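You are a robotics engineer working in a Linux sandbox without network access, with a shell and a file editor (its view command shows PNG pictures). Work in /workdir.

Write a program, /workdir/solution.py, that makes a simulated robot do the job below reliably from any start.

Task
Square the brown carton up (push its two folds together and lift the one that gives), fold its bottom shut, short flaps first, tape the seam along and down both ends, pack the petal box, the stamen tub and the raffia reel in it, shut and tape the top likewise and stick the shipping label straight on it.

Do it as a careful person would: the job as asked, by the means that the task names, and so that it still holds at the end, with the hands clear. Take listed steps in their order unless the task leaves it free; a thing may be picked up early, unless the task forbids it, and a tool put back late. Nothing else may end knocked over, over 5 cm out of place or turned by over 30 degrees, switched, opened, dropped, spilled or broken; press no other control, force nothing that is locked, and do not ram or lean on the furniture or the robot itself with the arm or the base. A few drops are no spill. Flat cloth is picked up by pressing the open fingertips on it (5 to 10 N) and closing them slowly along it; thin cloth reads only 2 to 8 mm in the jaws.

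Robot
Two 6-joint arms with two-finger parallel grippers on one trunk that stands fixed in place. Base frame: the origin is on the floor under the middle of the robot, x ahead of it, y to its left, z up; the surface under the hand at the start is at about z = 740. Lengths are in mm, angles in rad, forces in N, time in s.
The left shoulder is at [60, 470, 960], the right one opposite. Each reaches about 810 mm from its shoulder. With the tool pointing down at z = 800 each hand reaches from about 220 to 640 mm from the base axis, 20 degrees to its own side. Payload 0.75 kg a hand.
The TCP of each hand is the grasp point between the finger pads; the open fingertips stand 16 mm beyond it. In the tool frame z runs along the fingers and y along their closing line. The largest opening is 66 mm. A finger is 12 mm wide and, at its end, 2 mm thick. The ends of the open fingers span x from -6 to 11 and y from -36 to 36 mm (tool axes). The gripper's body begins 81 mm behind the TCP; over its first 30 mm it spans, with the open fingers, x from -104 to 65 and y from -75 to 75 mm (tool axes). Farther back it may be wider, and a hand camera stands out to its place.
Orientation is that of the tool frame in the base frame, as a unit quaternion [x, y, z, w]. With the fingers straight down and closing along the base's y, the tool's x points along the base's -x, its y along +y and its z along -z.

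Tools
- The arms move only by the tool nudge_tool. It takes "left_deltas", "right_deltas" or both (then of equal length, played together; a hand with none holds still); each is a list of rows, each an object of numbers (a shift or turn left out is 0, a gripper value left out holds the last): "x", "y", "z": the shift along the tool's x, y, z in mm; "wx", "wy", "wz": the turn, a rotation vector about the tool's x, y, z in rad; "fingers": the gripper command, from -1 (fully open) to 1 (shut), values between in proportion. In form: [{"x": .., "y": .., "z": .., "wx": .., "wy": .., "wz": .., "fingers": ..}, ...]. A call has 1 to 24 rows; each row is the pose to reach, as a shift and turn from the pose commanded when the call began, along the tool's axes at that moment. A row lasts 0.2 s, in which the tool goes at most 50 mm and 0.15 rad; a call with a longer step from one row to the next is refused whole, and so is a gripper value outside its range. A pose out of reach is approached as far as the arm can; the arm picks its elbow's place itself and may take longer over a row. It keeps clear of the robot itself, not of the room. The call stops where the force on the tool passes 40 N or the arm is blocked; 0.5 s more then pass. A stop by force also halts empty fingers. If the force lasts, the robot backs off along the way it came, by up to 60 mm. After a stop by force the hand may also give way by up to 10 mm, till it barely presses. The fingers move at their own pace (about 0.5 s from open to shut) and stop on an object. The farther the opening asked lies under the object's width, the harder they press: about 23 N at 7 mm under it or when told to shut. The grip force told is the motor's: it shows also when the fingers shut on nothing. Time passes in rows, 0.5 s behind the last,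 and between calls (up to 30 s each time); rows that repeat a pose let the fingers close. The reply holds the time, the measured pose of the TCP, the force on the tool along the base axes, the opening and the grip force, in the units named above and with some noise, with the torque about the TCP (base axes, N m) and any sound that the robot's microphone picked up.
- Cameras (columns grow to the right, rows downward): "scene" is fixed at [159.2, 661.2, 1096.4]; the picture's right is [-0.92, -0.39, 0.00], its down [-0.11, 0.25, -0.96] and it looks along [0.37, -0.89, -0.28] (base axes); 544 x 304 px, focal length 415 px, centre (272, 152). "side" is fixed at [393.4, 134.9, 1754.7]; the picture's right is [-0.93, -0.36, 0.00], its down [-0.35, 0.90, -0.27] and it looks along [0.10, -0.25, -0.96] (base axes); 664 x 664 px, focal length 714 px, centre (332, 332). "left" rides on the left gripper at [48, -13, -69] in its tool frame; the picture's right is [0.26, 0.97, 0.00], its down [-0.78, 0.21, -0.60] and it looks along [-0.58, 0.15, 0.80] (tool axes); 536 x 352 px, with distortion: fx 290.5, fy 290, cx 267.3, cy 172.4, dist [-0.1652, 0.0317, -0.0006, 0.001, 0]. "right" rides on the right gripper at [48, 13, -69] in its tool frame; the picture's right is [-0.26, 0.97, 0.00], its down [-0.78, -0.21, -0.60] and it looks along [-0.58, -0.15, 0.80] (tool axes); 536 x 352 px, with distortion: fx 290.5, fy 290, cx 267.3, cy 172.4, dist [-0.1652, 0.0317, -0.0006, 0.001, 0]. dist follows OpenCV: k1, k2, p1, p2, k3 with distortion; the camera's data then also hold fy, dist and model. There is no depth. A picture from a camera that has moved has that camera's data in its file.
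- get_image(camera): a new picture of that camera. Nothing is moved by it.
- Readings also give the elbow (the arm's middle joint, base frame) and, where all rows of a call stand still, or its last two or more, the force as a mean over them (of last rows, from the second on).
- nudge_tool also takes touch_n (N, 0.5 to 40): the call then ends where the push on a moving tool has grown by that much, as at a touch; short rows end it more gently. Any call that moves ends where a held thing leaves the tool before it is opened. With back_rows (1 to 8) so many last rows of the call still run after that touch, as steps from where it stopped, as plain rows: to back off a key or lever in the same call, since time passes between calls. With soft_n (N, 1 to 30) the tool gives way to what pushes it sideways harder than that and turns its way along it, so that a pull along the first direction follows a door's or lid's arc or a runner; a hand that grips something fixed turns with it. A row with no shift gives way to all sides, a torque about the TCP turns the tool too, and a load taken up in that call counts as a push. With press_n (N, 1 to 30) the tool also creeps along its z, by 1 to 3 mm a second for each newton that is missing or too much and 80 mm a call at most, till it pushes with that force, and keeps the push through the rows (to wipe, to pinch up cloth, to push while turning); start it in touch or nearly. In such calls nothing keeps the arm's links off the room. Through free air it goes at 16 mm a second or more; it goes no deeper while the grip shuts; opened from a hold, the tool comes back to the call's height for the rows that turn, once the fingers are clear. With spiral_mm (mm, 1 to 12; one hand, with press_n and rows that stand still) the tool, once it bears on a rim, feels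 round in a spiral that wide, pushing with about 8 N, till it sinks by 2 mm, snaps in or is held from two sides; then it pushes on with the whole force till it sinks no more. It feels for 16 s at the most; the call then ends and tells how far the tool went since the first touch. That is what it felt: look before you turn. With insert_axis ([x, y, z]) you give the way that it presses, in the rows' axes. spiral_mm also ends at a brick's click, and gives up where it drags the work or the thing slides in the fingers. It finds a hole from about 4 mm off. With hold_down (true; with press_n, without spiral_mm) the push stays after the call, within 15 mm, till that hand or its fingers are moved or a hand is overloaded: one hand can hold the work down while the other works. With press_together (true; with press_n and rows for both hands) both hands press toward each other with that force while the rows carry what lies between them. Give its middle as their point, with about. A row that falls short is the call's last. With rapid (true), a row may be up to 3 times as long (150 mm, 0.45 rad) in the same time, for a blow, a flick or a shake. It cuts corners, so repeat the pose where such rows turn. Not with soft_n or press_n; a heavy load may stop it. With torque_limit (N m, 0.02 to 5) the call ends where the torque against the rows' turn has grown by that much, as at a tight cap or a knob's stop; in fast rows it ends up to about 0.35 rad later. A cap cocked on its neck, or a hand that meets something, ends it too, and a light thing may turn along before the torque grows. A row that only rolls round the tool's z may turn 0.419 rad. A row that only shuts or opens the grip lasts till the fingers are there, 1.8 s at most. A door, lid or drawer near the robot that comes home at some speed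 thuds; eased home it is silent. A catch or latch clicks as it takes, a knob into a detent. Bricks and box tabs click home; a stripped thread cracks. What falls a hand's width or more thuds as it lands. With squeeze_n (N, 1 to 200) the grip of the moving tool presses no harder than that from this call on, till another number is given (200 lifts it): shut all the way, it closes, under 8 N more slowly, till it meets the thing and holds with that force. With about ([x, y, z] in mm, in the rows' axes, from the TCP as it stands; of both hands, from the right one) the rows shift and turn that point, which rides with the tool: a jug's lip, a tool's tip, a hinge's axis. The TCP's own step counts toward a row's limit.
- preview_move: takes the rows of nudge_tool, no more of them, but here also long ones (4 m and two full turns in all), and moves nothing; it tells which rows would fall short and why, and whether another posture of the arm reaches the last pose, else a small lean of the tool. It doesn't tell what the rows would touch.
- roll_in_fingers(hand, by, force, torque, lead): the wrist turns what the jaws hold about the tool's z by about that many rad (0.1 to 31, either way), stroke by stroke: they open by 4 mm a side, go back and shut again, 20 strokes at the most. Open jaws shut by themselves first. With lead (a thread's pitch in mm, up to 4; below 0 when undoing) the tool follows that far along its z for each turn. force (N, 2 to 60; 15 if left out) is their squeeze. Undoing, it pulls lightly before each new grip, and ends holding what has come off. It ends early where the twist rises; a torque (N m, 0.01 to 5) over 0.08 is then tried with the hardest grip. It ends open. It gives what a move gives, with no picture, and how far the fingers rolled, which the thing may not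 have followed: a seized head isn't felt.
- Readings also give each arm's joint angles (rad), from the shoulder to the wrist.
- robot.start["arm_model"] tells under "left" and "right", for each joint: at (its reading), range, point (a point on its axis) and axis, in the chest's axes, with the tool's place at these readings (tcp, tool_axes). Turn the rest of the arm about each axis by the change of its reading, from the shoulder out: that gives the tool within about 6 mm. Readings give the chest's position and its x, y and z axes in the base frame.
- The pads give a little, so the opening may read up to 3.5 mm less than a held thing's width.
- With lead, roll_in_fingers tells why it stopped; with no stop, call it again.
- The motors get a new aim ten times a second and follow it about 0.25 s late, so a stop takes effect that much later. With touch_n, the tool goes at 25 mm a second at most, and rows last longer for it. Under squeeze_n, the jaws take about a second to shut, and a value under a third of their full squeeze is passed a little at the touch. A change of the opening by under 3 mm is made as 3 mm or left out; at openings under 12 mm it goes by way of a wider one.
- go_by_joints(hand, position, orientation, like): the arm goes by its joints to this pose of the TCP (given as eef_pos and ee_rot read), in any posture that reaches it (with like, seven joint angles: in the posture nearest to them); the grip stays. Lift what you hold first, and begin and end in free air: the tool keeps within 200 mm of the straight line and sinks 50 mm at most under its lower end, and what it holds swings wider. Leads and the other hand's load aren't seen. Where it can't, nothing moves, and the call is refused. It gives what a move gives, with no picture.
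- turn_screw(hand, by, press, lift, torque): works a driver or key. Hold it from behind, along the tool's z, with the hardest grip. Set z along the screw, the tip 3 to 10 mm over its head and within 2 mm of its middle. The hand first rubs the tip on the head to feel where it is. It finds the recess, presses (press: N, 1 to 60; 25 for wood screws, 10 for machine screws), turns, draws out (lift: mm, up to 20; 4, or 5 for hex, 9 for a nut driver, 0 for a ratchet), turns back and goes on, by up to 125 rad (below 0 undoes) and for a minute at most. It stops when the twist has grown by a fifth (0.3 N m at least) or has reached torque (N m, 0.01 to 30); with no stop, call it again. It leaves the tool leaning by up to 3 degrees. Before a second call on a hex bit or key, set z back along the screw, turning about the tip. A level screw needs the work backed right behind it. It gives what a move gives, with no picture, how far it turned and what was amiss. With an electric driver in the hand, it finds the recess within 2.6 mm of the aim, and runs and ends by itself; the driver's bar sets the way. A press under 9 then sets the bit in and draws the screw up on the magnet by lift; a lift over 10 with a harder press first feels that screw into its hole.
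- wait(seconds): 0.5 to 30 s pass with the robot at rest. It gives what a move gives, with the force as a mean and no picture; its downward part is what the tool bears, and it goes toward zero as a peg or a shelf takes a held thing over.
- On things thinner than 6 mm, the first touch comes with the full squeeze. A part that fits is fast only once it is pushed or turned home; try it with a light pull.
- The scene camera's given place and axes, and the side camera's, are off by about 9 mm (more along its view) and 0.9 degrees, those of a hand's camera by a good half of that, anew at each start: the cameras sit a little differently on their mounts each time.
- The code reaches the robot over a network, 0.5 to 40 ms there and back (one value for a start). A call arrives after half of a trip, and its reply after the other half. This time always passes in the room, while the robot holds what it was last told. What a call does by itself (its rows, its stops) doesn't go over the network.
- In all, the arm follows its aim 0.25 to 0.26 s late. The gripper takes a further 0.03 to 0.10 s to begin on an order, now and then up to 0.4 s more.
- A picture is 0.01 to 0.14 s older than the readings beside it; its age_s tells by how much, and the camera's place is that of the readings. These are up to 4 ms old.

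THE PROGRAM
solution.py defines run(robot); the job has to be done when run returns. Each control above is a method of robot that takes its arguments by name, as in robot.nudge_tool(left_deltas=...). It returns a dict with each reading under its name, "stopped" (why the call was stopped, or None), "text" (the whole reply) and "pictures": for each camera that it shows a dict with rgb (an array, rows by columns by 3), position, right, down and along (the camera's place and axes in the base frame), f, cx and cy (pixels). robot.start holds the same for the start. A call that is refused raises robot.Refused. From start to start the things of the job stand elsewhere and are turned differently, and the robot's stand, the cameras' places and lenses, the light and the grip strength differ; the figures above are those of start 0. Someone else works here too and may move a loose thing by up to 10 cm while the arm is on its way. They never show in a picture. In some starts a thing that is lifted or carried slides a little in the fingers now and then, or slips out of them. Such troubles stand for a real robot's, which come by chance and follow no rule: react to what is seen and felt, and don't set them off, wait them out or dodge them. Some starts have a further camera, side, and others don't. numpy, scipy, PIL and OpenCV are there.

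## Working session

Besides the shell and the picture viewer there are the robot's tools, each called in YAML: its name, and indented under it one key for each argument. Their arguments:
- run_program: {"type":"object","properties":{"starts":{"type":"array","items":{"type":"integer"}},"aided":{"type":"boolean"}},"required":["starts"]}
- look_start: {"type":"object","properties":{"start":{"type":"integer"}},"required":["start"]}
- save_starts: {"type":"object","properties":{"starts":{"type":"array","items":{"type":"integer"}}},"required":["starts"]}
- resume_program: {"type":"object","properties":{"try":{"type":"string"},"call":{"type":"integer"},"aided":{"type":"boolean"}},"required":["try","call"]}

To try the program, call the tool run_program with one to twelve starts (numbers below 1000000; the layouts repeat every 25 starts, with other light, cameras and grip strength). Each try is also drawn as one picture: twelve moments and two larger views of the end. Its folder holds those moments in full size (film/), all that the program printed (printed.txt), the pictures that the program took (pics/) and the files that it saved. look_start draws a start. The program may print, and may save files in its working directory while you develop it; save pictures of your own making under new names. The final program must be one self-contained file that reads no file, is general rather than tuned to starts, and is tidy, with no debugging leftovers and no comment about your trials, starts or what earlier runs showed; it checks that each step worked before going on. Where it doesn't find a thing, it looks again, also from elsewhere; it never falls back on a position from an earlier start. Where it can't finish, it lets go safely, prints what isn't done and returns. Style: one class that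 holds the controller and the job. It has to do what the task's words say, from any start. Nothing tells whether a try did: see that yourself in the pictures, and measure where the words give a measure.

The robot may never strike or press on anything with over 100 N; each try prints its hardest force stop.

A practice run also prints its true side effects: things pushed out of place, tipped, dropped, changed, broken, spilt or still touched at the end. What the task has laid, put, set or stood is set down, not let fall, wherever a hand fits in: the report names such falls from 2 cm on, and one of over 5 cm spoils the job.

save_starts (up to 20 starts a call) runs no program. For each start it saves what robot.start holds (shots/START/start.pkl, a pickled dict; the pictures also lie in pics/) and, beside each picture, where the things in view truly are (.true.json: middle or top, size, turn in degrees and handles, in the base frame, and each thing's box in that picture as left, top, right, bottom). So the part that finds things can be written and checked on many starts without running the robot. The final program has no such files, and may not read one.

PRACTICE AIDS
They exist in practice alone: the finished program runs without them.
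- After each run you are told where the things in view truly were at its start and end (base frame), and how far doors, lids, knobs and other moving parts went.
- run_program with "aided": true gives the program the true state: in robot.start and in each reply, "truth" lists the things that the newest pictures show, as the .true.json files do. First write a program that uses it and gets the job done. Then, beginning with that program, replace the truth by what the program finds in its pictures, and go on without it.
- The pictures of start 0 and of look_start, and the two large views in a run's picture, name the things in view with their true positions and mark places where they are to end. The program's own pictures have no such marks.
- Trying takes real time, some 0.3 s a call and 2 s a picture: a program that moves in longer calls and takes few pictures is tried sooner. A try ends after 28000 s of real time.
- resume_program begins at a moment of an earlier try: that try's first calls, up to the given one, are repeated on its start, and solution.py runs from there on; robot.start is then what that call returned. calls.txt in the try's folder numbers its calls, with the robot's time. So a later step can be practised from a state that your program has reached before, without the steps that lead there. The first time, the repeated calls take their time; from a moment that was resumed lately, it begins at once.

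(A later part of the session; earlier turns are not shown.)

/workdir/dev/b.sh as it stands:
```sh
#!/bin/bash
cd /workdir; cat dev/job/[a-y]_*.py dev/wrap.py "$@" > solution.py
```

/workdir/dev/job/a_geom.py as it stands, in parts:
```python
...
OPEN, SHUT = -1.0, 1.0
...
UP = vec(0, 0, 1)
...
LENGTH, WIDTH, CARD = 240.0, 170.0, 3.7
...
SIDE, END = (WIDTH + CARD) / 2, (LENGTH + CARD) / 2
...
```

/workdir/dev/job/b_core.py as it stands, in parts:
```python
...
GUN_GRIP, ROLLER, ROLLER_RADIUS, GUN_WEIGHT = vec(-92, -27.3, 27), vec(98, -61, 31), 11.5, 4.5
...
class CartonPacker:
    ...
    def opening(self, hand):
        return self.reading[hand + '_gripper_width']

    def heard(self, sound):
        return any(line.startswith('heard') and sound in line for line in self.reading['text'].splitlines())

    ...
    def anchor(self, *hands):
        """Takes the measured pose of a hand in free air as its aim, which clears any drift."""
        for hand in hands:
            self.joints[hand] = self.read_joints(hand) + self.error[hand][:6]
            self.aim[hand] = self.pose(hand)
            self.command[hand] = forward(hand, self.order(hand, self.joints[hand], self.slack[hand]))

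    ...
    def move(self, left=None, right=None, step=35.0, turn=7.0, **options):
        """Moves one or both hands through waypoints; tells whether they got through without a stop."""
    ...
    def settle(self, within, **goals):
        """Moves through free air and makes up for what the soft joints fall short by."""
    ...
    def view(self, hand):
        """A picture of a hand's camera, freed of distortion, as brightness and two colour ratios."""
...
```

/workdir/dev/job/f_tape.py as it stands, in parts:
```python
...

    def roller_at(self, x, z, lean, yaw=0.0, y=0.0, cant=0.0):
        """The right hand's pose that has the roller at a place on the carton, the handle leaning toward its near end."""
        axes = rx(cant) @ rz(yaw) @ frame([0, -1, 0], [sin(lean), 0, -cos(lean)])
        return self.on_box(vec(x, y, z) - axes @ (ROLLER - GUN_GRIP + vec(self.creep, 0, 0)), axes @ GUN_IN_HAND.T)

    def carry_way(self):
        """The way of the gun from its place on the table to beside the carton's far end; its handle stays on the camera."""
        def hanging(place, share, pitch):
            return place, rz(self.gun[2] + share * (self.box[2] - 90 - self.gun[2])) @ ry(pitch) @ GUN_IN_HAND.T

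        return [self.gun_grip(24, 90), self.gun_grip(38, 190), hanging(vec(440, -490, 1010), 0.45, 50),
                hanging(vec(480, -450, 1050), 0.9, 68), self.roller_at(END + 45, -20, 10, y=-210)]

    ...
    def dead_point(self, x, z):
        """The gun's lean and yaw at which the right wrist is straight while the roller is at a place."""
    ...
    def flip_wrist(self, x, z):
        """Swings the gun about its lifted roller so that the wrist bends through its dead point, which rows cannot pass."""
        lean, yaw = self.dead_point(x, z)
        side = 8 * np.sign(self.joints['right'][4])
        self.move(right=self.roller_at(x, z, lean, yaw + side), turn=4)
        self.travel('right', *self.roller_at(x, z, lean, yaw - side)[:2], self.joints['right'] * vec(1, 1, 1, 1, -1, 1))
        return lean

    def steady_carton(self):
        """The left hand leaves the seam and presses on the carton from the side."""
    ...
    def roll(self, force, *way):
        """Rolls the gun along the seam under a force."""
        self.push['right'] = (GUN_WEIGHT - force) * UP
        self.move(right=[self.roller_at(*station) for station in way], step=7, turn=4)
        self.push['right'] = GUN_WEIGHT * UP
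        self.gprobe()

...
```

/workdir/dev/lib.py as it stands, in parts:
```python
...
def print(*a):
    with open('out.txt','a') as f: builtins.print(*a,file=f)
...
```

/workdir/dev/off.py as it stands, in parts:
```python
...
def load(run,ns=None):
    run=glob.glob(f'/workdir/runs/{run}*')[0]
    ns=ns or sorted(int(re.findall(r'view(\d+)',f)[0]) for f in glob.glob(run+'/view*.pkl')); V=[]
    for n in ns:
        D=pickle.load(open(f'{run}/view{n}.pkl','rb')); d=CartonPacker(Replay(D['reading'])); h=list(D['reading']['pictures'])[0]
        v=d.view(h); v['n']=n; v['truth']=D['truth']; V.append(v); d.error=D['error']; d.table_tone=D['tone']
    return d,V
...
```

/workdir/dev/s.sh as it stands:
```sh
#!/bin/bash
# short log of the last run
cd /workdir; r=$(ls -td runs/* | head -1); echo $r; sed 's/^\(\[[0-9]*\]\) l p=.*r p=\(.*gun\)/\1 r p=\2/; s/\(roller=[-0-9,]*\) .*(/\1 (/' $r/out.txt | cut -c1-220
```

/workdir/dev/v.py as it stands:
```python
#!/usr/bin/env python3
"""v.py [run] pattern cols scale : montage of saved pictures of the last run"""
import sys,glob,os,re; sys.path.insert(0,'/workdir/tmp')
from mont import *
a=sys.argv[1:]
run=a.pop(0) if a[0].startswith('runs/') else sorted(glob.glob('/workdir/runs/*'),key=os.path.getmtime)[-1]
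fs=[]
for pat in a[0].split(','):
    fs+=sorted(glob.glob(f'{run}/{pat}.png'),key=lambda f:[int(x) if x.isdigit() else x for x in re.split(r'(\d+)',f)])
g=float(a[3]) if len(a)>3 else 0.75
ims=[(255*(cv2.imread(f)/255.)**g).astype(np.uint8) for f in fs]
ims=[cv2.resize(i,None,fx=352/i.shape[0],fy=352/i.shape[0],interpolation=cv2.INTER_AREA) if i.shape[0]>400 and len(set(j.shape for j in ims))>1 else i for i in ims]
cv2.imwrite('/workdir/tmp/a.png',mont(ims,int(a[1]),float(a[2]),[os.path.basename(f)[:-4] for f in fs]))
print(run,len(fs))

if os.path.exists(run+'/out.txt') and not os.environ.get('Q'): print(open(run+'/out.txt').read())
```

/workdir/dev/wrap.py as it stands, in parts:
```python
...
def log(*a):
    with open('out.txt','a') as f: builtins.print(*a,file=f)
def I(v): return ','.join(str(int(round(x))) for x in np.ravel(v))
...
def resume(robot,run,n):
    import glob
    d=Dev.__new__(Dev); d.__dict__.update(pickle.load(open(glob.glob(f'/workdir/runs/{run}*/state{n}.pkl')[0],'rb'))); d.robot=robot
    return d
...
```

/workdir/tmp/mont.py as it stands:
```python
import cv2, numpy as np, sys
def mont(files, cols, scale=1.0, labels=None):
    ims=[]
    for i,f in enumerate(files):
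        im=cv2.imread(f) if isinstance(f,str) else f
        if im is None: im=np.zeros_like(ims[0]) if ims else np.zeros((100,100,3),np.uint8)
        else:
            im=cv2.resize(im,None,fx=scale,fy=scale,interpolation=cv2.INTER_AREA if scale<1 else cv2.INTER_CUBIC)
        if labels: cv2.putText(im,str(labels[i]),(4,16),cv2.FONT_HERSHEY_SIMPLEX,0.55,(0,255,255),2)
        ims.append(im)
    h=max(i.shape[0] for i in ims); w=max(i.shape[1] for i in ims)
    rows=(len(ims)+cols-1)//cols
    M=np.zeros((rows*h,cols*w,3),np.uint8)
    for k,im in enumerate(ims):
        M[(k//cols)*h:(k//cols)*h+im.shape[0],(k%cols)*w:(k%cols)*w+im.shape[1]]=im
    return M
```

resume_program:
  try: "073_start9"
  call: 311
  aided: true

```text
start 9: the program ran to its end; ended at 355 s after 41 calls; force stops 0; side effects: carton front bottom is still touched; tape gun is still touched; picture: runs/088_start9/film.png
truly, at the start (base frame, mm): brown carton middle [433.0, -36.0, 742.0], turned -104.0 degrees; petal box middle [319.0, 286.0, 760.0], turned -106.0 degrees; brown carton inside top [390.0, -25.0, 828.0], turned -104.0 degrees; stamen tub middle [453.0, 343.0, 769.0], turned -90.0 degrees; raffia reel middle [442.0, 235.0, 765.0], turned -84.0 degrees; shipping label middle [560.0, 308.0, 815.0], turned -118.0 degrees; brown carton left bottom flap middle [354.0, 19.0, 749.0], turned to 0.0 degrees (shut 90.0, open 0.0); brown carton front bottom flap middle [342.0, -14.0, 742.0], turned to 0.0 degrees (shut 90.0, open 0.0); brown carton left wall middle [441.0, -2.0, 749.0], turned to 2.0 degrees (shut 90.0, open 0.0); brown carton back bottom flap middle [302.0, -179.0, 752.0], turned to 0.0 degrees (shut 90.0, open 0.0); brown carton back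 wall middle [393.0, -201.0, 752.0], turned to 178.0 degrees (shut 90.0, open 0.0); brown carton left top flap middle [529.0, -23.0, 749.0], turned to 0.0 degrees (shut 90.0, open 0.0); brown carton front top flap middle [524.0, -58.0, 742.0], turned to 0.0 degrees (shut 90.0, open 0.0); brown carton back top flap middle [484.0, -223.0, 752.0], turned to 0.0 degrees (shut 90.0, open 0.0); label feeder middle [583.0, 296.0, 777.0], turned -118.0 degrees; carton leaflet middle [776.0, -47.0, 873.0], turned -77.0 degrees
truly, at the end (base frame, mm): brown carton middle [447.0, -71.0, 876.0], turned 163.0 degrees; petal box middle [319.0, 286.0, 760.0], turned -106.0 degrees; brown carton inside top [421.0, -153.0, 921.0], turned 163.0 degrees; stamen tub middle [453.0, 343.0, 769.0], turned -90.0 degrees; raffia reel middle [442.0, 235.0, 765.0], turned -84.0 degrees; shipping label middle [560.0, 308.0, 815.0], turned -118.0 degrees; brown carton front bottom flap middle [434.0, -112.0, 927.0], turned to 90.3 degrees (shut 90.0, open 0.0); red tape gun middle [318.0, -124.0, 1027.0], turned 170.0 degrees; brown carton right bottom flap middle [343.0, -130.0, 923.0], turned to 90.0 degrees (shut 90.0, open 0.0); brown carton back bottom flap middle [402.0, -193.0, 927.0], turned to 90.3 degrees (shut 90.0, open 0.0); brown carton left bottom flap middle [494.0, -175.0, 923.0], turned to 90.0 degrees (shut 90.0, open 0.0); brown carton right wall middle [302.0, -116.0, 876.0], turned to 87.8 degrees (shut 90.0, open 0.0); brown carton front top flap middle [448.0, -69.0, 783.0], turned to -2.3 degrees (shut 90.0, open 0.0); brown carton left wall middle [535.0, -189.0, 876.0], turned to 87.8 degrees (shut 90.0, open 0.0); brown carton back wall middle [390.0, -234.0,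 876.0], turned to 92.2 degrees (shut 90.0, open 0.0); brown carton right top flap middle [302.0, -116.0, 786.0], turned to 0.4 degrees (shut 90.0, open 0.0)
truly, parts that move: brown carton left bottom flap turns from 90 (shut) to 0 (open) degrees: 0 at the start, 0 to 90 on the way, 90 at the end; brown carton front bottom flap turns from 90 (shut) to 0 (open) degrees: 0 at the start, 0 to 90.3 on the way, 90.3 at the end; brown carton left wall turns from 90 (shut) to 0 (open) degrees: 2 at the start, 2 to 87.8 on the way, 87.8 at the end; brown carton back bottom flap turns from 90 (shut) to 0 (open) degrees: 0 at the start, 0 to 90.3 on the way, 90.3 at the end; brown carton back wall turns from 90 (shut) to 0 (open) degrees: 178 at the start, 92.2 to 178 on the way, 92.2 at the end; brown carton left top flap turns from 90 (shut) to 0 (open) degrees: 0 at the start, -0.2 to 0 on the way, -0.2 at the end; brown carton front top flap turns from 90 (shut) to 0 (open) degrees: 0 at the start, -2.3 to 0.9 on the way, -2.3 at the end; brown carton back top flap turns from 90 (shut) to 0 (open) degrees: 0 at the start, 0 to 0 on the way, 0 at the end
```

```bash
cd /workdir && bash dev/s.sh
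```

```text
runs/088_start9
  TEXT 316 ['heard: rip, rip, rip']
[317] r p=435,-145,1143 e=1,-3,-1 F=7,3,6 w=21.8 t=319 gun h=11,5,9 tw=0 pv=0 roller=28,-6,13 (448,-68,876 163 90)
  TEXT 323 ['heard: rip, rip, rip, rip']
[324] r p=317,-107,1145 e=1,-3,1 F=6,4,9 w=21.8 t=331 gun h=12,5,9 tw=0 pv=-0 roller=-110,-5,13 (448,-68,876 163 90)
  TEXT 326 ['heard: snap']
[331] r p=388,-128,1100 e=-1,0,2 F=9,-2,15 w=22.0 t=337 gun h=9,6,9 tw=-0 pv=0 roller=-141,-3,0 (448,-67,876 163 90)
cmd -22 -13.163015549174528
[333] r p=391,-128,1077 e=-13,5,-10 F=-8,-3,11 w=23.5 t=338 gun h=8,11,9 tw=-7 pv=2 roller=-158,-6,-7 (449,-66,876 163 90)
[335] r p=400,-130,1076 e=-14,6,-5 F=-7,-1,13 w=23.8 t=340 gun h=9,12,9 tw=-8 pv=0 roller=-154,-7,-4 (449,-66,876 163 90)
[340] r p=352,-116,1099 e=0,0,0 F=2,2,-8 w=22.6 t=345 gun h=10,9,10 tw=-4 pv=1 roller=-152,0,-15 (449,-66,876 163 90)
cmd -10 -31.068620957513637
[342] r p=364,-121,1086 e=-3,0,-1 F=-5,-2,2 w=23.8 t=347 gun h=8,12,9 tw=-8 pv=-1 roller=-158,-7,-17 (449,-66,876 163 90)
[344] r p=372,-123,1083 e=-5,1,0 F=-6,-2,4 w=24.4 t=348 gun h=8,13,8 tw=-10 pv=-2 roller=-159,-9,-15 (449,-67,876 163 90)
[347] r p=301,-99,1093 e=0,0,0 F=3,5,-4 w=23.8 t=351 gun h=9,11,10 tw=-9 pv=0 roller=-171,-2,-31 (449,-67,876 163 90)
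cmd 5 -48.09358072059821
[349] r p=313,-104,1086 e=-4,1,4 F=-5,0,9 w=24.9 t=353 gun h=9,13,7 tw=-13 pv=-3 roller=-182,-10,-31 (448,-69,876 163 90)
[351] r p=322,-106,1083 e=-5,2,7 F=-8,0,12 w=26.1 t=355 gun h=7,14,7 tw=-15 pv=-5 roller=-183,-12,-28 (447,-71,876 163 90)
[352] r p=322,-106,1083 e=-5,2,7 F=-8,0,12 w=26.1 t=355 gun h=7,14,7 tw=-15 pv=-5 roller=-183,-12,-28 (447,-71,876 163 90)
```

```bash
cd /workdir && python3 - <<'E'
import pickle
s=pickle.load(open('/workdir/runs/086_start9/state317.pkl','rb')); print(s['reading']['right_gripper_force'])
s=pickle.load(open('/workdir/runs/088_start9/state316.pkl','rb')); print(s['reading']['right_gripper_force'])
E
cat > dev/f5.py <<'E'
def main(robot):
    d=resume(robot,'073_start9',311); d.creep=13
    d.move(right=(None,None,SHUT),squeeze_n=17)
    wall, top = END + CARD / 2+ROLLER_RADIUS, CARD / 2 + ROLLER_RADIUS
    at=d.roller_at
    d.move(right=d.carry_way() + [at(wall + 20, -50, 12, y=-60)], step=30)
    d.settle(2, right=at(wall+6, -50, 10,y=2)); d.gprobe()
    for o,z,l in ((22,-48,10),(36,-30,14),(50,-10,18)):
        d.move(right=at(wall-o+14,z,l,0,2),step=8)
        d.move(right=at(wall-o,z,l,0,2),step=8); log('cmd',o,z,l); d.gprobe()
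    d.move(right=at(wall-40,top+4,8,0,2),step=8); d.gprobe()
    d.roll(9, (wall-50, top - 2, 2,0,2), (0, top - 2, 2,0,2))
    d.gprobe('scene')
E
bash dev/b.sh dev/f5.py
```

```text
23.8
14.7
```

resume_program:
  try: "073_start9"
  call: 311
  aided: true

```text
start 9: the program ran to its end; ended at 328 s after 19 calls; force stops 0; side effects: carton back bottom is still touched; carton front bottom is still touched; tape gun is still touched; picture: runs/089_start9/film.png
truly, at the start (base frame, mm): brown carton middle [433.0, -36.0, 742.0], turned -104.0 degrees; petal box middle [319.0, 286.0, 760.0], turned -106.0 degrees; brown carton inside top [390.0, -25.0, 828.0], turned -104.0 degrees; stamen tub middle [453.0, 343.0, 769.0], turned -90.0 degrees; raffia reel middle [442.0, 235.0, 765.0], turned -84.0 degrees; shipping label middle [560.0, 308.0, 815.0], turned -118.0 degrees; brown carton left bottom flap middle [354.0, 19.0, 749.0], turned to 0.0 degrees (shut 90.0, open 0.0); brown carton front bottom flap middle [342.0, -14.0, 742.0], turned to 0.0 degrees (shut 90.0, open 0.0); brown carton left wall middle [441.0, -2.0, 749.0], turned to 2.0 degrees (shut 90.0, open 0.0); brown carton back bottom flap middle [302.0, -179.0, 752.0], turned to 0.0 degrees (shut 90.0, open 0.0); brown carton back wall middle [393.0, -201.0, 752.0], turned to 178.0 degrees (shut 90.0, open 0.0); brown carton left top flap middle [529.0, -23.0, 749.0], turned to 0.0 degrees (shut 90.0, open 0.0); brown carton front top flap middle [524.0, -58.0, 742.0], turned to 0.0 degrees (shut 90.0, open 0.0); brown carton back top flap middle [484.0, -223.0, 752.0], turned to 0.0 degrees (shut 90.0, open 0.0); label feeder middle [583.0, 296.0, 777.0], turned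 -118.0 degrees; carton leaflet middle [776.0, -47.0, 873.0], turned -77.0 degrees
truly, at the end (base frame, mm): brown carton middle [448.0, -68.0, 876.0], turned 163.0 degrees; petal box middle [319.0, 286.0, 760.0], turned -106.0 degrees; stamen tub middle [453.0, 343.0, 769.0], turned -90.0 degrees; raffia reel middle [442.0, 235.0, 765.0], turned -84.0 degrees; shipping label middle [560.0, 308.0, 815.0], turned -118.0 degrees; brown carton right bottom flap middle [344.0, -127.0, 923.0], turned to 90.0 degrees (shut 90.0, open 0.0); brown carton right wall middle [303.0, -113.0, 876.0], turned to 87.8 degrees (shut 90.0, open 0.0); red tape gun middle [461.0, -171.0, 1083.0], turned -60.0 degrees; brown carton back bottom flap middle [403.0, -190.0, 927.0], turned to 90.3 degrees (shut 90.0, open 0.0); brown carton front bottom flap middle [435.0, -109.0, 927.0], turned to 90.3 degrees (shut 90.0, open 0.0); brown carton back wall middle [390.0, -231.0, 876.0], turned to 92.2 degrees (shut 90.0, open 0.0); brown carton right top flap middle [303.0, -113.0, 786.0], turned to 0.4 degrees (shut 90.0, open 0.0); brown carton left bottom flap middle [495.0, -172.0, 923.0], turned to 90.0 degrees (shut 90.0, open 0.0); brown carton front top flap middle [448.0, -67.0, 783.0], turned to -0.2 degrees (shut 90.0, open 0.0); brown carton left wall middle [536.0, -186.0, 876.0], turned to 87.8 degrees (shut 90.0, open 0.0); brown carton left top flap middle [536.0, -186.0, 786.0], turned to -0.2 degrees (shut 90.0, open 0.0)
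truly, parts that move: brown carton left bottom flap turns from 90 (shut) to 0 (open) degrees: 0 at the start, 0 to 90 on the way, 90 at the end; brown carton front bottom flap turns from 90 (shut) to 0 (open) degrees: 0 at the start, 0 to 90.3 on the way, 90.3 at the end; brown carton left wall turns from 90 (shut) to 0 (open) degrees: 2 at the start, 2 to 87.8 on the way, 87.8 at the end; brown carton back bottom flap turns from 90 (shut) to 0 (open) degrees: 0 at the start, 0 to 90.3 on the way, 90.3 at the end; brown carton back wall turns from 90 (shut) to 0 (open) degrees: 178 at the start, 92.2 to 178 on the way, 92.2 at the end; brown carton left top flap turns from 90 (shut) to 0 (open) degrees: 0 at the start, -0.2 to 0 on the way, -0.2 at the end; brown carton front top flap turns from 90 (shut) to 0 (open) degrees: 0 at the start, -0.7 to 0 on the way, -0.2 at the end; brown carton back top flap turns from 90 (shut) to 0 (open) degrees: 0 at the start, 0 to 0 on the way, 0 at the end
```

```bash
cd /workdir && bash dev/s.sh
```

```text
runs/089_start9
[316] r p=555,-184,1085 e=0,0,0 F=-9,-4,-6 w=21.8 t=315 gun h=13,6,11 tw=-0 pv=2 roller=141,2,-48 (448,-68,876 163 90)
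cmd 22 -48 10
[319] r p=535,-180,1079 e=7,-5,-7 F=14,1,-3 w=22.3 t=317 gun h=14,3,10 tw=3 pv=2 roller=138,-6,-54 (448,-68,876 163 90)
cmd 36 -30 14
[322] r p=509,-173,1097 e=8,-7,-6 F=15,2,-2 w=23.2 t=320 gun h=16,0,11 tw=6 pv=3 roller=138,0,-33 (448,-68,876 163 90)
  TEXT 324 ['heard: rip']
cmd 50 -10 18
[325] r p=483,-163,1115 e=9,-6,-6 F=12,2,-2 w=24.1 t=322 gun h=15,-1,11 tw=10 pv=3 roller=139,-1,-5 (448,-68,876 163 90)
[327] r p=518,-173,1151 e=0,-2,0 F=-10,-4,-9 w=22.3 t=325 gun h=18,4,13 tw=3 pv=5 roller=111,11,14 (448,-68,876 163 90)
  TEXT 328 ['heard: rip, rip, rip']
[329] r p=450,-150,1145 e=2,-1,2 F=9,3,8 w=22.0 t=328 gun h=15,7,9 tw=-1 pv=-1 roller=1,-8,12 (448,-68,876 163 90)
[330] r p=450,-150,1145 e=2,-1,2 F=9,3,8 w=22.0 t=328 gun h=15,7,9 tw=-2 pv=-1 roller=-1,-9,12 (448,-68,876 163 90)
```

```bash
cd /workdir && cat > dev/f5.py <<'E'
def main(robot):
    d=resume(robot,'073_start9',311); d.creep=13
    d.move(right=(None,None,SHUT),squeeze_n=18)
    wall, top = END + CARD / 2+ROLLER_RADIUS, CARD / 2 + ROLLER_RADIUS
    at=d.roller_at
    d.move(right=d.carry_way() + [at(wall + 20, -50, 12, y=-60)], step=30)
    d.settle(2, right=at(wall+6, -46, 8,y=2)); d.gprobe(); w0=d.opening('right')
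    o=25
    for z,l in ((-46,8),(-27,15),(-8,22)):
        for k in range(7):
            d.move(right=at(wall-o,z,l,0,2),step=10); rip=d.heard('rip'); log('cmd',o,z,l); d.gprobe()
            if rip or d.opening('right')>w0+4.5: break
            o+=8
    d.move(right=at(wall-40,top+4,8,0,2),step=8); d.gprobe()
    d.roll(9, (wall-30, top - 2, 6,0,2), (0, top - 2, 8,0,2))
    d.gprobe('scene')
E
bash dev/b.sh dev/f5.py
```

```text
(no output)
```

resume_program:
  try: "073_start9"
  call: 311
  aided: true

```text
start 9: the program ran to its end; ended at 333 s after 34 calls; force stops 0; side effects: carton back bottom is still touched; carton front bottom is still touched; tape gun is still touched; picture: runs/090_start9/film.png
truly, at the start (base frame, mm): brown carton middle [433.0, -36.0, 742.0], turned -104.0 degrees; petal box middle [319.0, 286.0, 760.0], turned -106.0 degrees; brown carton inside top [390.0, -25.0, 828.0], turned -104.0 degrees; stamen tub middle [453.0, 343.0, 769.0], turned -90.0 degrees; raffia reel middle [442.0, 235.0, 765.0], turned -84.0 degrees; shipping label middle [560.0, 308.0, 815.0], turned -118.0 degrees; brown carton left bottom flap middle [354.0, 19.0, 749.0], turned to 0.0 degrees (shut 90.0, open 0.0); brown carton front bottom flap middle [342.0, -14.0, 742.0], turned to 0.0 degrees (shut 90.0, open 0.0); brown carton left wall middle [441.0, -2.0, 749.0], turned to 2.0 degrees (shut 90.0, open 0.0); brown carton back bottom flap middle [302.0, -179.0, 752.0], turned to 0.0 degrees (shut 90.0, open 0.0); brown carton back wall middle [393.0, -201.0, 752.0], turned to 178.0 degrees (shut 90.0, open 0.0); brown carton left top flap middle [529.0, -23.0, 749.0], turned to 0.0 degrees (shut 90.0, open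 0.0); brown carton front top flap middle [524.0, -58.0, 742.0], turned to 0.0 degrees (shut 90.0, open 0.0); brown carton back top flap middle [484.0, -223.0, 752.0], turned to 0.0 degrees (shut 90.0, open 0.0); label feeder middle [583.0, 296.0, 777.0], turned -118.0 degrees; carton leaflet middle [776.0, -47.0, 873.0], turned -77.0 degrees
truly, at the end (base frame, mm): brown carton middle [445.0, -67.0, 876.0], turned 163.0 degrees; petal box middle [319.0, 286.0, 760.0], turned -106.0 degrees; stamen tub middle [453.0, 343.0, 769.0], turned -90.0 degrees; raffia reel middle [442.0, 235.0, 765.0], turned -84.0 degrees; shipping label middle [560.0, 308.0, 815.0], turned -118.0 degrees; brown carton right bottom flap middle [342.0, -127.0, 923.0], turned to 90.0 degrees (shut 90.0, open 0.0); brown carton right wall middle [301.0, -113.0, 876.0], turned to 88.0 degrees (shut 90.0, open 0.0); red tape gun middle [448.0, -169.0, 1087.0], turned -23.0 degrees; brown carton back bottom flap middle [402.0, -190.0, 927.0], turned to 90.3 degrees (shut 90.0, open 0.0); brown carton front bottom flap middle [433.0, -108.0, 927.0], turned to 90.3 degrees (shut 90.0, open 0.0); brown carton back wall middle [389.0, -231.0, 876.0], turned to 92.0 degrees (shut 90.0, open 0.0); brown carton right top flap middle [301.0, -113.0, 786.0], turned to 0.4 degrees (shut 90.0, open 0.0); brown carton left bottom flap middle [493.0, -171.0, 923.0], turned to 90.0 degrees (shut 90.0, open 0.0); brown carton front top flap middle [445.0, -66.0, 783.0], turned to -0.6 degrees (shut 90.0, open 0.0); brown carton left wall middle [534.0, -185.0, 876.0], turned to 88.0 degrees (shut 90.0, open 0.0); brown carton left top flap middle [534.0, -185.0, 786.0], turned to -0.2 degrees (shut 90.0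, open 0.0)
truly, parts that move: brown carton left bottom flap turns from 90 (shut) to 0 (open) degrees: 0 at the start, 0 to 90 on the way, 90 at the end; brown carton front bottom flap turns from 90 (shut) to 0 (open) degrees: 0 at the start, 0 to 90.3 on the way, 90.3 at the end; brown carton left wall turns from 90 (shut) to 0 (open) degrees: 2 at the start, 2 to 88.1 on the way, 88 at the end; brown carton back bottom flap turns from 90 (shut) to 0 (open) degrees: 0 at the start, 0 to 90.3 on the way, 90.3 at the end; brown carton back wall turns from 90 (shut) to 0 (open) degrees: 178 at the start, 91.9 to 178 on the way, 92 at the end; brown carton left top flap turns from 90 (shut) to 0 (open) degrees: 0 at the start, -0.2 to 0 on the way, -0.2 at the end; brown carton front top flap turns from 90 (shut) to 0 (open) degrees: 0 at the start, -5.4 to 0 on the way, -0.6 at the end; brown carton back top flap turns from 90 (shut) to 0 (open) degrees: 0 at the start, 0 to 0 on the way, 0 at the end
```

```bash
cd /workdir && bash dev/s.sh
```

```text
runs/090_start9
[316] r p=562,-186,1089 e=0,0,0 F=-9,-3,-7 w=21.8 t=314 gun h=13,5,10 tw=0 pv=1 roller=144,1,-44 (448,-68,876 163 90)
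cmd 25 -46 8
[318] r p=540,-183,1082 e=8,-6,-5 F=14,2,-2 w=22.0 t=316 gun h=14,3,10 tw=3 pv=2 roller=136,-5,-52 (448,-68,876 163 90)
cmd 33 -46 8
[320] r p=534,-181,1081 e=9,-7,-6 F=15,1,-3 w=22.3 t=316 gun h=14,2,11 tw=5 pv=2 roller=138,-4,-52 (448,-68,876 163 90)
cmd 41 -46 8
[322] r p=527,-181,1080 e=10,-10,-7 F=16,3,-2 w=23.5 t=317 gun h=14,0,10 tw=8 pv=3 roller=140,-5,-51 (448,-68,877 163 90)
cmd 49 -46 8
[324] r p=521,-180,1084 e=12,-11,-3 F=18,2,-3 w=23.2 t=318 gun h=15,0,10 tw=7 pv=2 roller=137,-7,-48 (446,-67,878 163 90)
cmd 57 -46 8
[326] r p=513,-176,1085 e=11,-9,-2 F=17,2,0 w=24.1 t=319 gun h=15,0,11 tw=11 pv=2 roller=143,-4,-44 (444,-71,879 162 90)
cmd 65 -46 8
[328] r p=507,-175,1087 e=12,-11,0 F=18,3,-1 w=24.4 t=320 gun h=16,0,11 tw=11 pv=2 roller=139,-4,-42 (443,-72,880 162 90)
cmd 73 -46 8
[330] r p=500,-173,1088 e=13,-11,1 F=19,2,0 w=25.2 t=320 gun h=16,0,10 tw=13 pv=2 roller=141,-6,-38 (441,-74,880 162 90)
cmd 81 -27 15
[332] r p=469,-163,1105 e=14,-12,0 F=17,1,-2 w=25.2 t=322 gun h=17,-2,10 tw=13 pv=2 roller=133,-5,-13 (438,-70,884 162 90)
cmd 89 -27 15
[334] r p=461,-160,1107 e=13,-11,2 F=17,1,-1 w=25.8 t=322 gun h=16,-1,11 tw=14 pv=2 roller=131,-7,-8 (438,-69,883 162 90)
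cmd 97 -27 15
[336] r p=454,-158,1109 e=14,-12,4 F=18,2,-1 w=26.1 t=323 gun h=17,-1,10 tw=15 pv=1 roller=130,-8,-4 (436,-69,885 162 90)
cmd 105 -27 15
[338] r p=448,-156,1110 e=16,-12,5 F=19,0,0 w=27.0 t=324 gun h=16,-2,10 tw=16 pv=2 roller=129,-6,0 (434,-69,886 162 90)
cmd 105 -8 22
[340] r p=422,-146,1119 e=13,-9,-1 F=16,1,-3 w=27.0 t=325 gun h=16,-2,10 tw=15 pv=1 roller=115,-8,18 (433,-65,887 162 90)
[342] r p=519,-173,1149 e=1,-2,-1 F=-9,-3,-8 w=21.8 t=329 gun h=17,7,12 tw=1 pv=0 roller=103,-8,13 (445,-67,876 163 90)
[344] r p=429,-144,1150 e=2,-2,5 F=7,2,11 w=21.8 t=333 gun h=17,6,11 tw=-1 pv=-1 roller=3,-11,13 (445,-67,876 163 90)
[345] r p=429,-144,1150 e=2,-2,5 F=7,2,11 w=21.8 t=333 gun h=17,6,11 tw=-1 pv=-1 roller=3,-11,13 (445,-67,876 163 90)
```

```bash
cd /workdir && python3 - <<'E'
import pickle
s=pickle.load(open('/workdir/runs/073_start9/state311.pkl','rb')); print(s['box'],s['rim'])
for k,t in s['truth'].items():
    if k.startswith('brown') or 'gun' in k: print(k,{a:b for a,b in t.items() if a not in('name','box')})
E
```

```text
[ 420.86172768 -146.45240824  -17.96389317   89.93244767   86.89600608
   84.77758032   90.82768624   89.86700594] 927.4
brown carton {'centre': [448.0, -68.0, 876.0], 'size': [240.0, 101.0, 4.0], 'yaw': 163.0, 'tilt': 90, 'foot_top_z': [826.0, 927.0], 'n': 311}
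brown carton inside {'top': [422.0, -151.0, 921.0], 'size': [228.0, 158.0], 'yaw': 163.0, 'n': 311}
brown carton left bottom flap {'centre': [495.0, -172.0, 923.0], 'handles': [[453.0, -186.0, 923.0]], 'moves': 'turns', 'axis': [-0.33, -0.94, 0.0], 'pivot': [535.0, -187.0, 923.0], 'now': 90.0, 'shut_open': [90.0, 0.0], 'n': 311}
brown carton front bottom flap {'centre': [435.0, -110.0, 927.0], 'handles': [[462.0, -154.0, 927.0]], 'moves': 'turns', 'axis': [0.95, -0.3, 0.0], 'pivot': [448.0, -68.0, 927.0], 'now': 90.3, 'shut_open': [90.0, 0.0], 'n': 311}
brown carton left wall {'centre': [535.0, -187.0, 876.0], 'moves': 'turns', 'axis': [0.0, 0.0, 1.0], 'pivot': [505.0, -266.0, 876.0], 'now': 87.8, 'shut_open': [90.0, 0.0], 'n': 302}
brown carton back bottom flap {'centre': [403.0, -191.0, 927.0], 'handles': [[376.0, -146.0, 927.0]], 'moves': 'turns', 'axis': [-0.95, 0.3, 0.0], 'pivot': [390.0, -232.0, 927.0], 'now': 90.3, 'shut_open': [90.0, 0.0], 'n': 311}
brown carton back wall {'centre': [390.0, -232.0, 876.0], 'moves': 'turns', 'axis': [0.0, 0.0, 1.0], 'pivot': [276.0, -194.0, 876.0], 'now': 92.2, 'shut_open': [90.0, 0.0], 'n': 311}
brown carton left top flap {'centre': [536.0, -187.0, 787.0], 'handles': [[536.0, -187.0, 752.0]], 'moves': 'turns', 'axis': [0.33, 0.94, 0.0], 'pivot': [535.0, -187.0, 830.0], 'now': -0.3, 'shut_open': [90.0, 0.0], 'n': 295}
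brown carton front top flap {'centre': [448.0, -68.0, 783.0], 'handles': [[448.0, -67.0, 748.0]], 'moves': 'turns', 'axis': [-0.95, 0.3, 0.0], 'pivot': [448.0, -68.0, 826.0], 'now': -0.7, 'shut_open': [90.0, 0.0], 'n': 311}
brown carton back top flap {'centre': [391.0, -231.0, 783.0], 'handles': [[391.0, -229.0, 748.0]], 'moves': 'turns', 'axis': [0.95, -0.3, 0.0], 'pivot': [390.0, -232.0, 826.0], 'now': 2.2, 'shut_open': [90.0, 0.0], 'n': 311}
brown carton right bottom flap {'centre': [344.0, -128.0, 923.0], 'handles': [[386.0, -114.0, 923.0]], 'moves': 'turns', 'axis': [0.33, 0.94, 0.0], 'pivot': [303.0, -114.0, 923.0], 'now': 90.0, 'shut_open': [90.0, 0.0], 'n': 311}
red tape gun {'centre': [550.0, -487.0, 769.0], 'size': [307.0, 125.0, 58.0], 'yaw': 9.0, 'tilt': 0, 'foot_top_z': [740.0, 798.0], 'handles': [[461.0, -519.0, 769.0]], 'n': 311}
brown carton right top flap {'centre': [303.0, -114.0, 786.0], 'handles': [[304.0, -114.0, 752.0]], 'moves': 'turns', 'axis': [-0.33, -0.94, 0.0], 'pivot': [303.0, -114.0, 830.0], 'now': 0.4, 'shut_open': [90.0, 0.0], 'n': 311}
brown carton right wall {'centre': [303.0, -114.0, 876.0], 'moves': 'turns', 'axis': [0.0, 0.0, 1.0], 'pivot': [333.0, -34.0, 876.0], 'now': 87.8, 'shut_open': [90.0, 0.0], 'n': 311}
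```

```bash
cd /workdir && cat > dev/f5.py <<'E'
def main(robot):
    d=resume(robot,'073_start9',311); d.creep=13
    d.move(right=(None,None,SHUT),squeeze_n=20)
    wall, top = END + CARD / 2+ROLLER_RADIUS, CARD / 2 + ROLLER_RADIUS
    def at(x,z,l,y=4): return d.roller_at(x,z,l,0,y,10)
    d.move(right=d.carry_way() + [at(wall + 15, top+20, 12, -60)], step=30)
    d.settle(2, right=at(-5, top+12, 12)); d.gprobe(); d.view('left')
    d.push['right']=(GUN_WEIGHT-9)*UP
    for x in (-5,50,115):
        d.move(right=at(x,top,12),step=7); d.gprobe()
    d.push['right']=GUN_WEIGHT*UP
    d.move(right=[at(wall+8,top+8,18)],step=10); d.settle(2,right=at(wall+8,-6,18)); d.gprobe(); d.view('left')
    w0=d.opening('right'); o=25
    for z,l in ((-6,18),(-25,12),(-44,5)):
        for k in range(6):
            d.move(right=at(wall-o,z,l,10),step=10); rip=d.heard('rip'); log('cmd',o,z,l); d.gprobe()
            if rip or d.opening('right')>w0+3.5: break
            o+=8
    d.view('left')
E
bash dev/b.sh dev/f5.py
```

```text
(no output)
```

resume_program:
  try: "073_start9"
  call: 311
  aided: true

```text
start 9: the program ran to its end; ended at 331 s after 30 calls; force stops 0; side effects: carton back bottom is still touched; carton front bottom is still touched; tape gun is still touched; picture: runs/091_start9/film.png
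truly, at the start (base frame, mm): brown carton middle [433.0, -36.0, 742.0], turned -104.0 degrees; petal box middle [319.0, 286.0, 760.0], turned -106.0 degrees; brown carton inside top [390.0, -25.0, 828.0], turned -104.0 degrees; stamen tub middle [453.0, 343.0, 769.0], turned -90.0 degrees; raffia reel middle [442.0, 235.0, 765.0], turned -84.0 degrees; shipping label middle [560.0, 308.0, 815.0], turned -118.0 degrees; brown carton left bottom flap middle [354.0, 19.0, 749.0], turned to 0.0 degrees (shut 90.0, open 0.0); brown carton front bottom flap middle [342.0, -14.0, 742.0], turned to 0.0 degrees (shut 90.0, open 0.0); brown carton left wall middle [441.0, -2.0, 749.0], turned to 2.0 degrees (shut 90.0, open 0.0); brown carton back bottom flap middle [302.0, -179.0, 752.0], turned to 0.0 degrees (shut 90.0, open 0.0); brown carton back wall middle [393.0, -201.0, 752.0], turned to 178.0 degrees (shut 90.0, open 0.0); brown carton left top flap middle [529.0, -23.0, 749.0], turned to 0.0 degrees (shut 90.0, open 0.0); brown carton front top flap middle [524.0, -58.0, 742.0], turned to 0.0 degrees (shut 90.0, open 0.0); brown carton back top flap middle [484.0, -223.0, 752.0], turned to 0.0 degrees (shut 90.0, open 0.0); label feeder middle [583.0, 296.0, 777.0], turned -118.0 degrees; carton leaflet middle [776.0, -47.0, 873.0], turned -77.0 degrees
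truly, at the end (base frame, mm): brown carton middle [449.0, -67.0, 876.0], turned 163.0 degrees; petal box middle [319.0, 286.0, 760.0], turned -106.0 degrees; brown carton inside top [423.0, -149.0, 921.0], turned 163.0 degrees; stamen tub middle [453.0, 343.0, 769.0], turned -90.0 degrees; raffia reel middle [442.0, 235.0, 765.0], turned -84.0 degrees; shipping label middle [560.0, 308.0, 815.0], turned -118.0 degrees; brown carton right bottom flap middle [344.0, -126.0, 923.0], turned to 90.0 degrees (shut 90.0, open 0.0); brown carton right wall middle [303.0, -112.0, 876.0], turned to 87.8 degrees (shut 90.0, open 0.0); red tape gun middle [553.0, -220.0, 1027.0], turned 17.0 degrees; brown carton back bottom flap middle [404.0, -189.0, 927.0], turned to 90.3 degrees (shut 90.0, open 0.0); brown carton front bottom flap middle [436.0, -108.0, 927.0], turned to 90.3 degrees (shut 90.0, open 0.0); brown carton back wall middle [391.0, -230.0, 876.0], turned to 92.2 degrees (shut 90.0, open 0.0); brown carton right top flap middle [304.0, -112.0, 786.0], turned to 0.4 degrees (shut 90.0, open 0.0); brown carton left bottom flap middle [495.0, -170.0, 923.0], turned to 90.0 degrees (shut 90.0, open 0.0); brown carton front top flap middle [449.0, -67.0, 783.0], turned to 0.5 degrees (shut 90.0, open 0.0); brown carton left wall middle [536.0, -185.0, 876.0], turned to 87.8 degrees (shut 90.0, open 0.0)
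truly, parts that move: brown carton left bottom flap turns from 90 (shut) to 0 (open) degrees: 0 at the start, 0 to 90 on the way, 90 at the end; brown carton front bottom flap turns from 90 (shut) to 0 (open) degrees: 0 at the start, 0 to 90.3 on the way, 90.3 at the end; brown carton left wall turns from 90 (shut) to 0 (open) degrees: 2 at the start, 2 to 87.8 on the way, 87.8 at the end; brown carton back bottom flap turns from 90 (shut) to 0 (open) degrees: 0 at the start, 0 to 90.3 on the way, 90.3 at the end; brown carton back wall turns from 90 (shut) to 0 (open) degrees: 178 at the start, 92.2 to 178 on the way, 92.2 at the end; brown carton left top flap turns from 90 (shut) to 0 (open) degrees: 0 at the start, 0 to 0 on the way, 0 at the end; brown carton front top flap turns from 90 (shut) to 0 (open) degrees: 0 at the start, -0.7 to 0.5 on the way, 0.5 at the end; brown carton back top flap turns from 90 (shut) to 0 (open) degrees: 0 at the start, 0 to 0 on the way, 0 at the end
```

```bash
cd /workdir && bash dev/s.sh; Q=1 python3 dev/v.py 'pics/*left' 3 0.9
```

```text
runs/091_start9
[318] r p=398,-169,1156 e=0,0,0 F=1,1,-8 w=21.8 t=318 gun h=12,5,10 tw=0 pv=1 roller=-3,1,26 (448,-68,876 163 90)
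  TEXT 320 ['heard: rip']
[321] r p=398,-169,1145 e=-1,-1,1 F=0,0,7 w=21.8 t=318 gun h=13,5,10 tw=-0 pv=1 roller=-5,0,15 (449,-67,876 163 90)
  TEXT 322 ['heard: rip, rip']
[323] r p=451,-186,1146 e=0,0,2 F=-6,-1,0 w=21.8 t=321 gun h=13,5,10 tw=0 pv=2 roller=51,3,15 (449,-67,876 163 90)
  TEXT 324 ['heard: rip, rip']
[325] r p=513,-205,1146 e=0,0,2 F=-7,-1,-2 w=21.8 t=323 gun h=13,6,10 tw=-1 pv=2 roller=114,2,15 (449,-67,876 163 90)
  TEXT 327 ['heard: snap']
[329] r p=520,-208,1122 e=0,0,0 F=2,1,-1 w=21.8 t=326 gun h=12,5,9 tw=-0 pv=1 roller=143,2,-5 (449,-67,876 163 90)
  TEXT 331 ['heard: rip']
cmd 25 -6 18
[332] r p=496,-197,1119 e=6,-5,-4 F=13,0,-4 w=22.0 t=327 gun h=13,4,10 tw=3 pv=1 roller=137,-1,-6 (449,-67,876 163 90)
cmd 25 -25 12
[334] r p=513,-203,1108 e=3,-5,2 F=-6,-3,-6 w=22.0 t=328 gun h=13,2,9 tw=3 pv=1 roller=139,3,-21 (449,-67,876 163 90)
  TEXT 335 ['heard: rip']
cmd 33 -25 12
[336] r p=509,-201,1102 e=6,-5,-4 F=13,0,-3 w=22.6 t=329 gun h=14,1,9 tw=5 pv=1 roller=139,0,-26 (449,-67,876 163 90)
cmd 33 -44 5
[338] r p=529,-209,1090 e=2,-5,4 F=-5,-2,-6 w=22.6 t=331 gun h=14,2,10 tw=5 pv=1 roller=138,2,-42 (449,-67,876 163 90)
  TEXT 339 ['heard: rip']
cmd 41 -44 5
[340] r p=526,-208,1082 e=7,-7,-4 F=15,1,-3 w=23.5 t=331 gun h=13,0,9 tw=7 pv=1 roller=137,1,-48 (449,-67,876 163 90)
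/workdir/runs/091_start9 3
```

View /workdir/tmp/a.png

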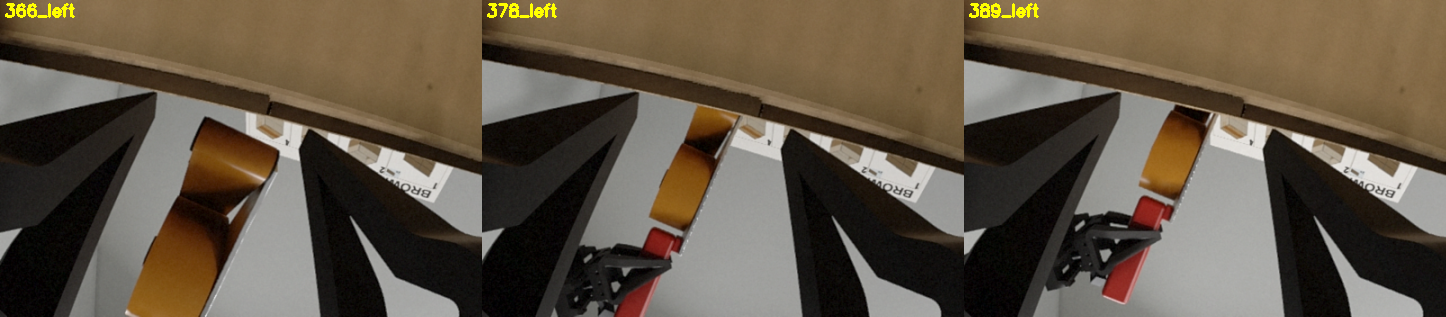

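```bash
cd /workdir && python3 - <<'E'
f='dev/job/f_tape.py'; s=open(f).read()
s=s.replace("y=0.0, cant=0.0):","y=4.0, cant=10.0):")
open(f,'w').write(s)
E
cat > dev/f5.py <<'E'
def main(robot):
    d=resume(robot,'073_start9',311); d.creep=13
    d.move(right=(None,None,SHUT),squeeze_n=20)
    wall, top = END + CARD / 2+ROLLER_RADIUS, CARD / 2 + ROLLER_RADIUS
    at=d.roller_at
    d.move(right=d.carry_way() + [at(wall + 15, top+20, 12, y=-60)], step=30)
    d.settle(2, right=at(115, top+12, 12))
    d.roll(9,(115,top,12),(10,top,12))
    d.steady_carton()
    d.roll(9,(-118,top,10))
    d.move(right=at(-118,top+25,10)); d.anchor('right')
    log([(x,I(d.dead_point(x,top+25))) for x in (40,0,-40,-80,-120)])
    x = next(x for x in range(-120, 60, 15) if d.dead_point(x, top + 25)[1] < 20)
    d.move(right=at(x,top+25,18)); lean=d.flip_wrist(x,top+25); d.gprobe()
    d.move(right=[at(-wall-20,top+20,55)],step=20); d.settle(2,right=at(-wall-20,-2,55)); d.gprobe()
    w0=d.opening('right'); o=4
    for z,l in ((-2,55),(-16,55),(-30,55)):
        for k in range(5):
            d.move(right=at(-wall+o,z,l),step=10); rip=d.heard('rip'); log('cmd',o,z,l); d.gprobe()
            if rip or d.opening('right')>w0+3.5: break
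            o+=7
E
bash dev/b.sh dev/f5.py
```

```text
(no output)
```

resume_program:
  try: "073_start9"
  call: 311
  aided: true

```text
start 9: the program ran to its end; ended at 350 s after 43 calls; force stops 0; side effects: carton front bottom is still touched; tape gun is still touched; picture: runs/092_start9/film.png
truly, at the start (base frame, mm): brown carton middle [433.0, -36.0, 742.0], turned -104.0 degrees; petal box middle [319.0, 286.0, 760.0], turned -106.0 degrees; brown carton inside top [390.0, -25.0, 828.0], turned -104.0 degrees; stamen tub middle [453.0, 343.0, 769.0], turned -90.0 degrees; raffia reel middle [442.0, 235.0, 765.0], turned -84.0 degrees; shipping label middle [560.0, 308.0, 815.0], turned -118.0 degrees; brown carton left bottom flap middle [354.0, 19.0, 749.0], turned to 0.0 degrees (shut 90.0, open 0.0); brown carton front bottom flap middle [342.0, -14.0, 742.0], turned to 0.0 degrees (shut 90.0, open 0.0); brown carton left wall middle [441.0, -2.0, 749.0], turned to 2.0 degrees (shut 90.0, open 0.0); brown carton back bottom flap middle [302.0, -179.0, 752.0], turned to 0.0 degrees (shut 90.0, open 0.0); brown carton back wall middle [393.0, -201.0, 752.0], turned to 178.0 degrees (shut 90.0, open 0.0); brown carton left top flap middle [529.0, -23.0, 749.0], turned to 0.0 degrees (shut 90.0, open 0.0); brown carton front top flap middle [524.0, -58.0, 742.0], turned to 0.0 degrees (shut 90.0, open 0.0); brown carton back top flap middle [484.0, -223.0, 752.0], turned to 0.0 degrees (shut 90.0, open 0.0); label feeder middle [583.0, 296.0, 777.0], turned -118.0 degrees; carton leaflet middle [776.0, -47.0, 873.0], turned -77.0 degrees
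truly, at the end (base frame, mm): brown carton middle [456.0, -69.0, 876.0], turned 164.0 degrees; petal box middle [319.0, 286.0, 760.0], turned -106.0 degrees; brown carton inside top [432.0, -152.0, 921.0], turned 164.0 degrees; stamen tub middle [453.0, 343.0, 769.0], turned -90.0 degrees; raffia reel middle [442.0, 235.0, 765.0], turned -84.0 degrees; shipping label middle [560.0, 308.0, 815.0], turned -118.0 degrees; brown carton front bottom flap middle [444.0, -111.0, 927.0], turned to 90.3 degrees (shut 90.0, open 0.0); red tape gun middle [241.0, -116.0, 1003.0], turned -8.0 degrees; brown carton right bottom flap middle [353.0, -131.0, 923.0], turned to 90.0 degrees (shut 90.0, open 0.0); brown carton back bottom flap middle [414.0, -192.0, 927.0], turned to 90.1 degrees (shut 90.0, open 0.0); brown carton left bottom flap middle [505.0, -172.0, 923.0], turned to 90.0 degrees (shut 90.0, open 0.0); brown carton right wall middle [312.0, -117.0, 876.0], turned to 87.8 degrees (shut 90.0, open 0.0); brown carton front top flap middle [456.0, -70.0, 783.0], turned to 0.5 degrees (shut 90.0, open 0.0); brown carton back wall middle [401.0, -234.0, 876.0], turned to 92.2 degrees (shut 90.0, open 0.0); brown carton left wall middle [546.0, -186.0, 876.0], turned to 87.8 degrees (shut 90.0, open 0.0); brown carton right top flap middle [312.0, -117.0, 787.0], turned to 0.4 degrees (shut 90.0, open 0.0)
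truly, parts that move: brown carton left bottom flap turns from 90 (shut) to 0 (open) degrees: 0 at the start, 0 to 90 on the way, 90 at the end; brown carton front bottom flap turns from 90 (shut) to 0 (open) degrees: 0 at the start, 0 to 90.3 on the way, 90.3 at the end; brown carton left wall turns from 90 (shut) to 0 (open) degrees: 2 at the start, 2 to 87.8 on the way, 87.8 at the end; brown carton back bottom flap turns from 90 (shut) to 0 (open) degrees: 0 at the start, 0 to 90.3 on the way, 90.1 at the end; brown carton back wall turns from 90 (shut) to 0 (open) degrees: 178 at the start, 92.2 to 178 on the way, 92.2 at the end; brown carton left top flap turns from 90 (shut) to 0 (open) degrees: 0 at the start, 0 to 0 on the way, 0 at the end; brown carton front top flap turns from 90 (shut) to 0 (open) degrees: 0 at the start, -0.7 to 0.5 on the way, 0.5 at the end; brown carton back top flap turns from 90 (shut) to 0 (open) degrees: 0 at the start, 0 to 0 on the way, 0 at the end
```

```bash
cd /workdir && bash dev/s.sh
```

```text
runs/092_start9
  TEXT 318 ['heard: rip, rip, rip']
[319] r p=413,-177,1145 e=0,-4,1 F=7,3,3 w=21.8 t=320 gun h=12,5,10 tw=-0 pv=1 roller=17,-2,15 (448,-68,876 163 90)
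  TEXT 325 ['heard: rip, rip, rip']
[326] r p=298,-139,1146 e=0,-3,2 F=6,4,4 w=21.8 t=332 gun h=13,4,10 tw=-0 pv=1 roller=-111,-1,15 (449,-67,876 163 90)
[(40, '43,1'), (0, '44,6'), (-40, '44,12'), (-80, '45,18'), (-120, '45,25')]
[331] r p=209,-124,1126 e=-1,1,-2 F=0,-6,-6 w=21.8 t=338 gun h=11,5,9 tw=0 pv=2 roller=-95,7,38 (449,-67,876 163 90)
[334] r p=128,-70,1067 e=0,0,0 F=1,0,0 w=21.8 t=342 gun h=12,4,9 tw=-0 pv=1 roller=-159,1,-4 (449,-67,876 163 90)
cmd 4 -2 55
[336] r p=150,-76,1069 e=-1,1,1 F=-4,7,-5 w=21.8 t=343 gun h=13,5,9 tw=-0 pv=1 roller=-134,3,-3 (449,-67,876 163 90)
cmd 11 -2 55
[338] r p=155,-78,1069 e=-2,1,1 F=-4,8,-6 w=22.0 t=344 gun h=12,5,9 tw=-2 pv=0 roller=-135,1,-8 (449,-67,876 163 90)
cmd 18 -2 55
[340] r p=162,-80,1070 e=-2,2,2 F=-5,8,-5 w=22.6 t=344 gun h=13,6,8 tw=-4 pv=-1 roller=-134,-2,-15 (449,-67,876 163 90)
cmd 25 -2 55
[342] r p=170,-82,1068 e=-1,2,0 F=-5,8,-4 w=23.2 t=345 gun h=13,8,8 tw=-7 pv=-2 roller=-134,-2,-23 (449,-67,876 163 90)
cmd 32 -2 55
[344] r p=175,-83,1069 e=-2,2,1 F=-5,8,-4 w=23.5 t=346 gun h=14,9,8 tw=-9 pv=-2 roller=-135,-4,-27 (449,-67,876 163 90)
  TEXT 345 ['heard: snap']
cmd 39 -16 55
[346] r p=179,-85,1057 e=-5,2,3 F=-6,2,0 w=24.1 t=347 gun h=13,9,8 tw=-11 pv=-2 roller=-135,-3,-43 (449,-67,876 163 90)
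cmd 46 -16 55
[348] r p=184,-86,1057 e=-7,4,3 F=-7,9,-5 w=24.4 t=348 gun h=14,10,8 tw=-13 pv=-2 roller=-137,0,-47 (449,-67,876 163 90)
cmd 53 -16 55
[350] r p=189,-86,1061 e=-9,6,7 F=-10,9,-1 w=25.2 t=348 gun h=14,10,8 tw=-14 pv=-4 roller=-137,-3,-48 (449,-67,876 163 90)
cmd 60 -16 55
[352] r p=197,-90,1058 e=-7,5,4 F=-9,9,-3 w=25.5 t=349 gun h=14,11,7 tw=-14 pv=-4 roller=-130,-3,-50 (456,-69,876 164 90)
cmd 60 -30 55
[354] r p=198,-90,1044 e=-6,4,5 F=-6,2,2 w=25.5 t=350 gun h=14,10,8 tw=-15 pv=-4 roller=-129,-3,-65 (456,-69,876 164 90)
```

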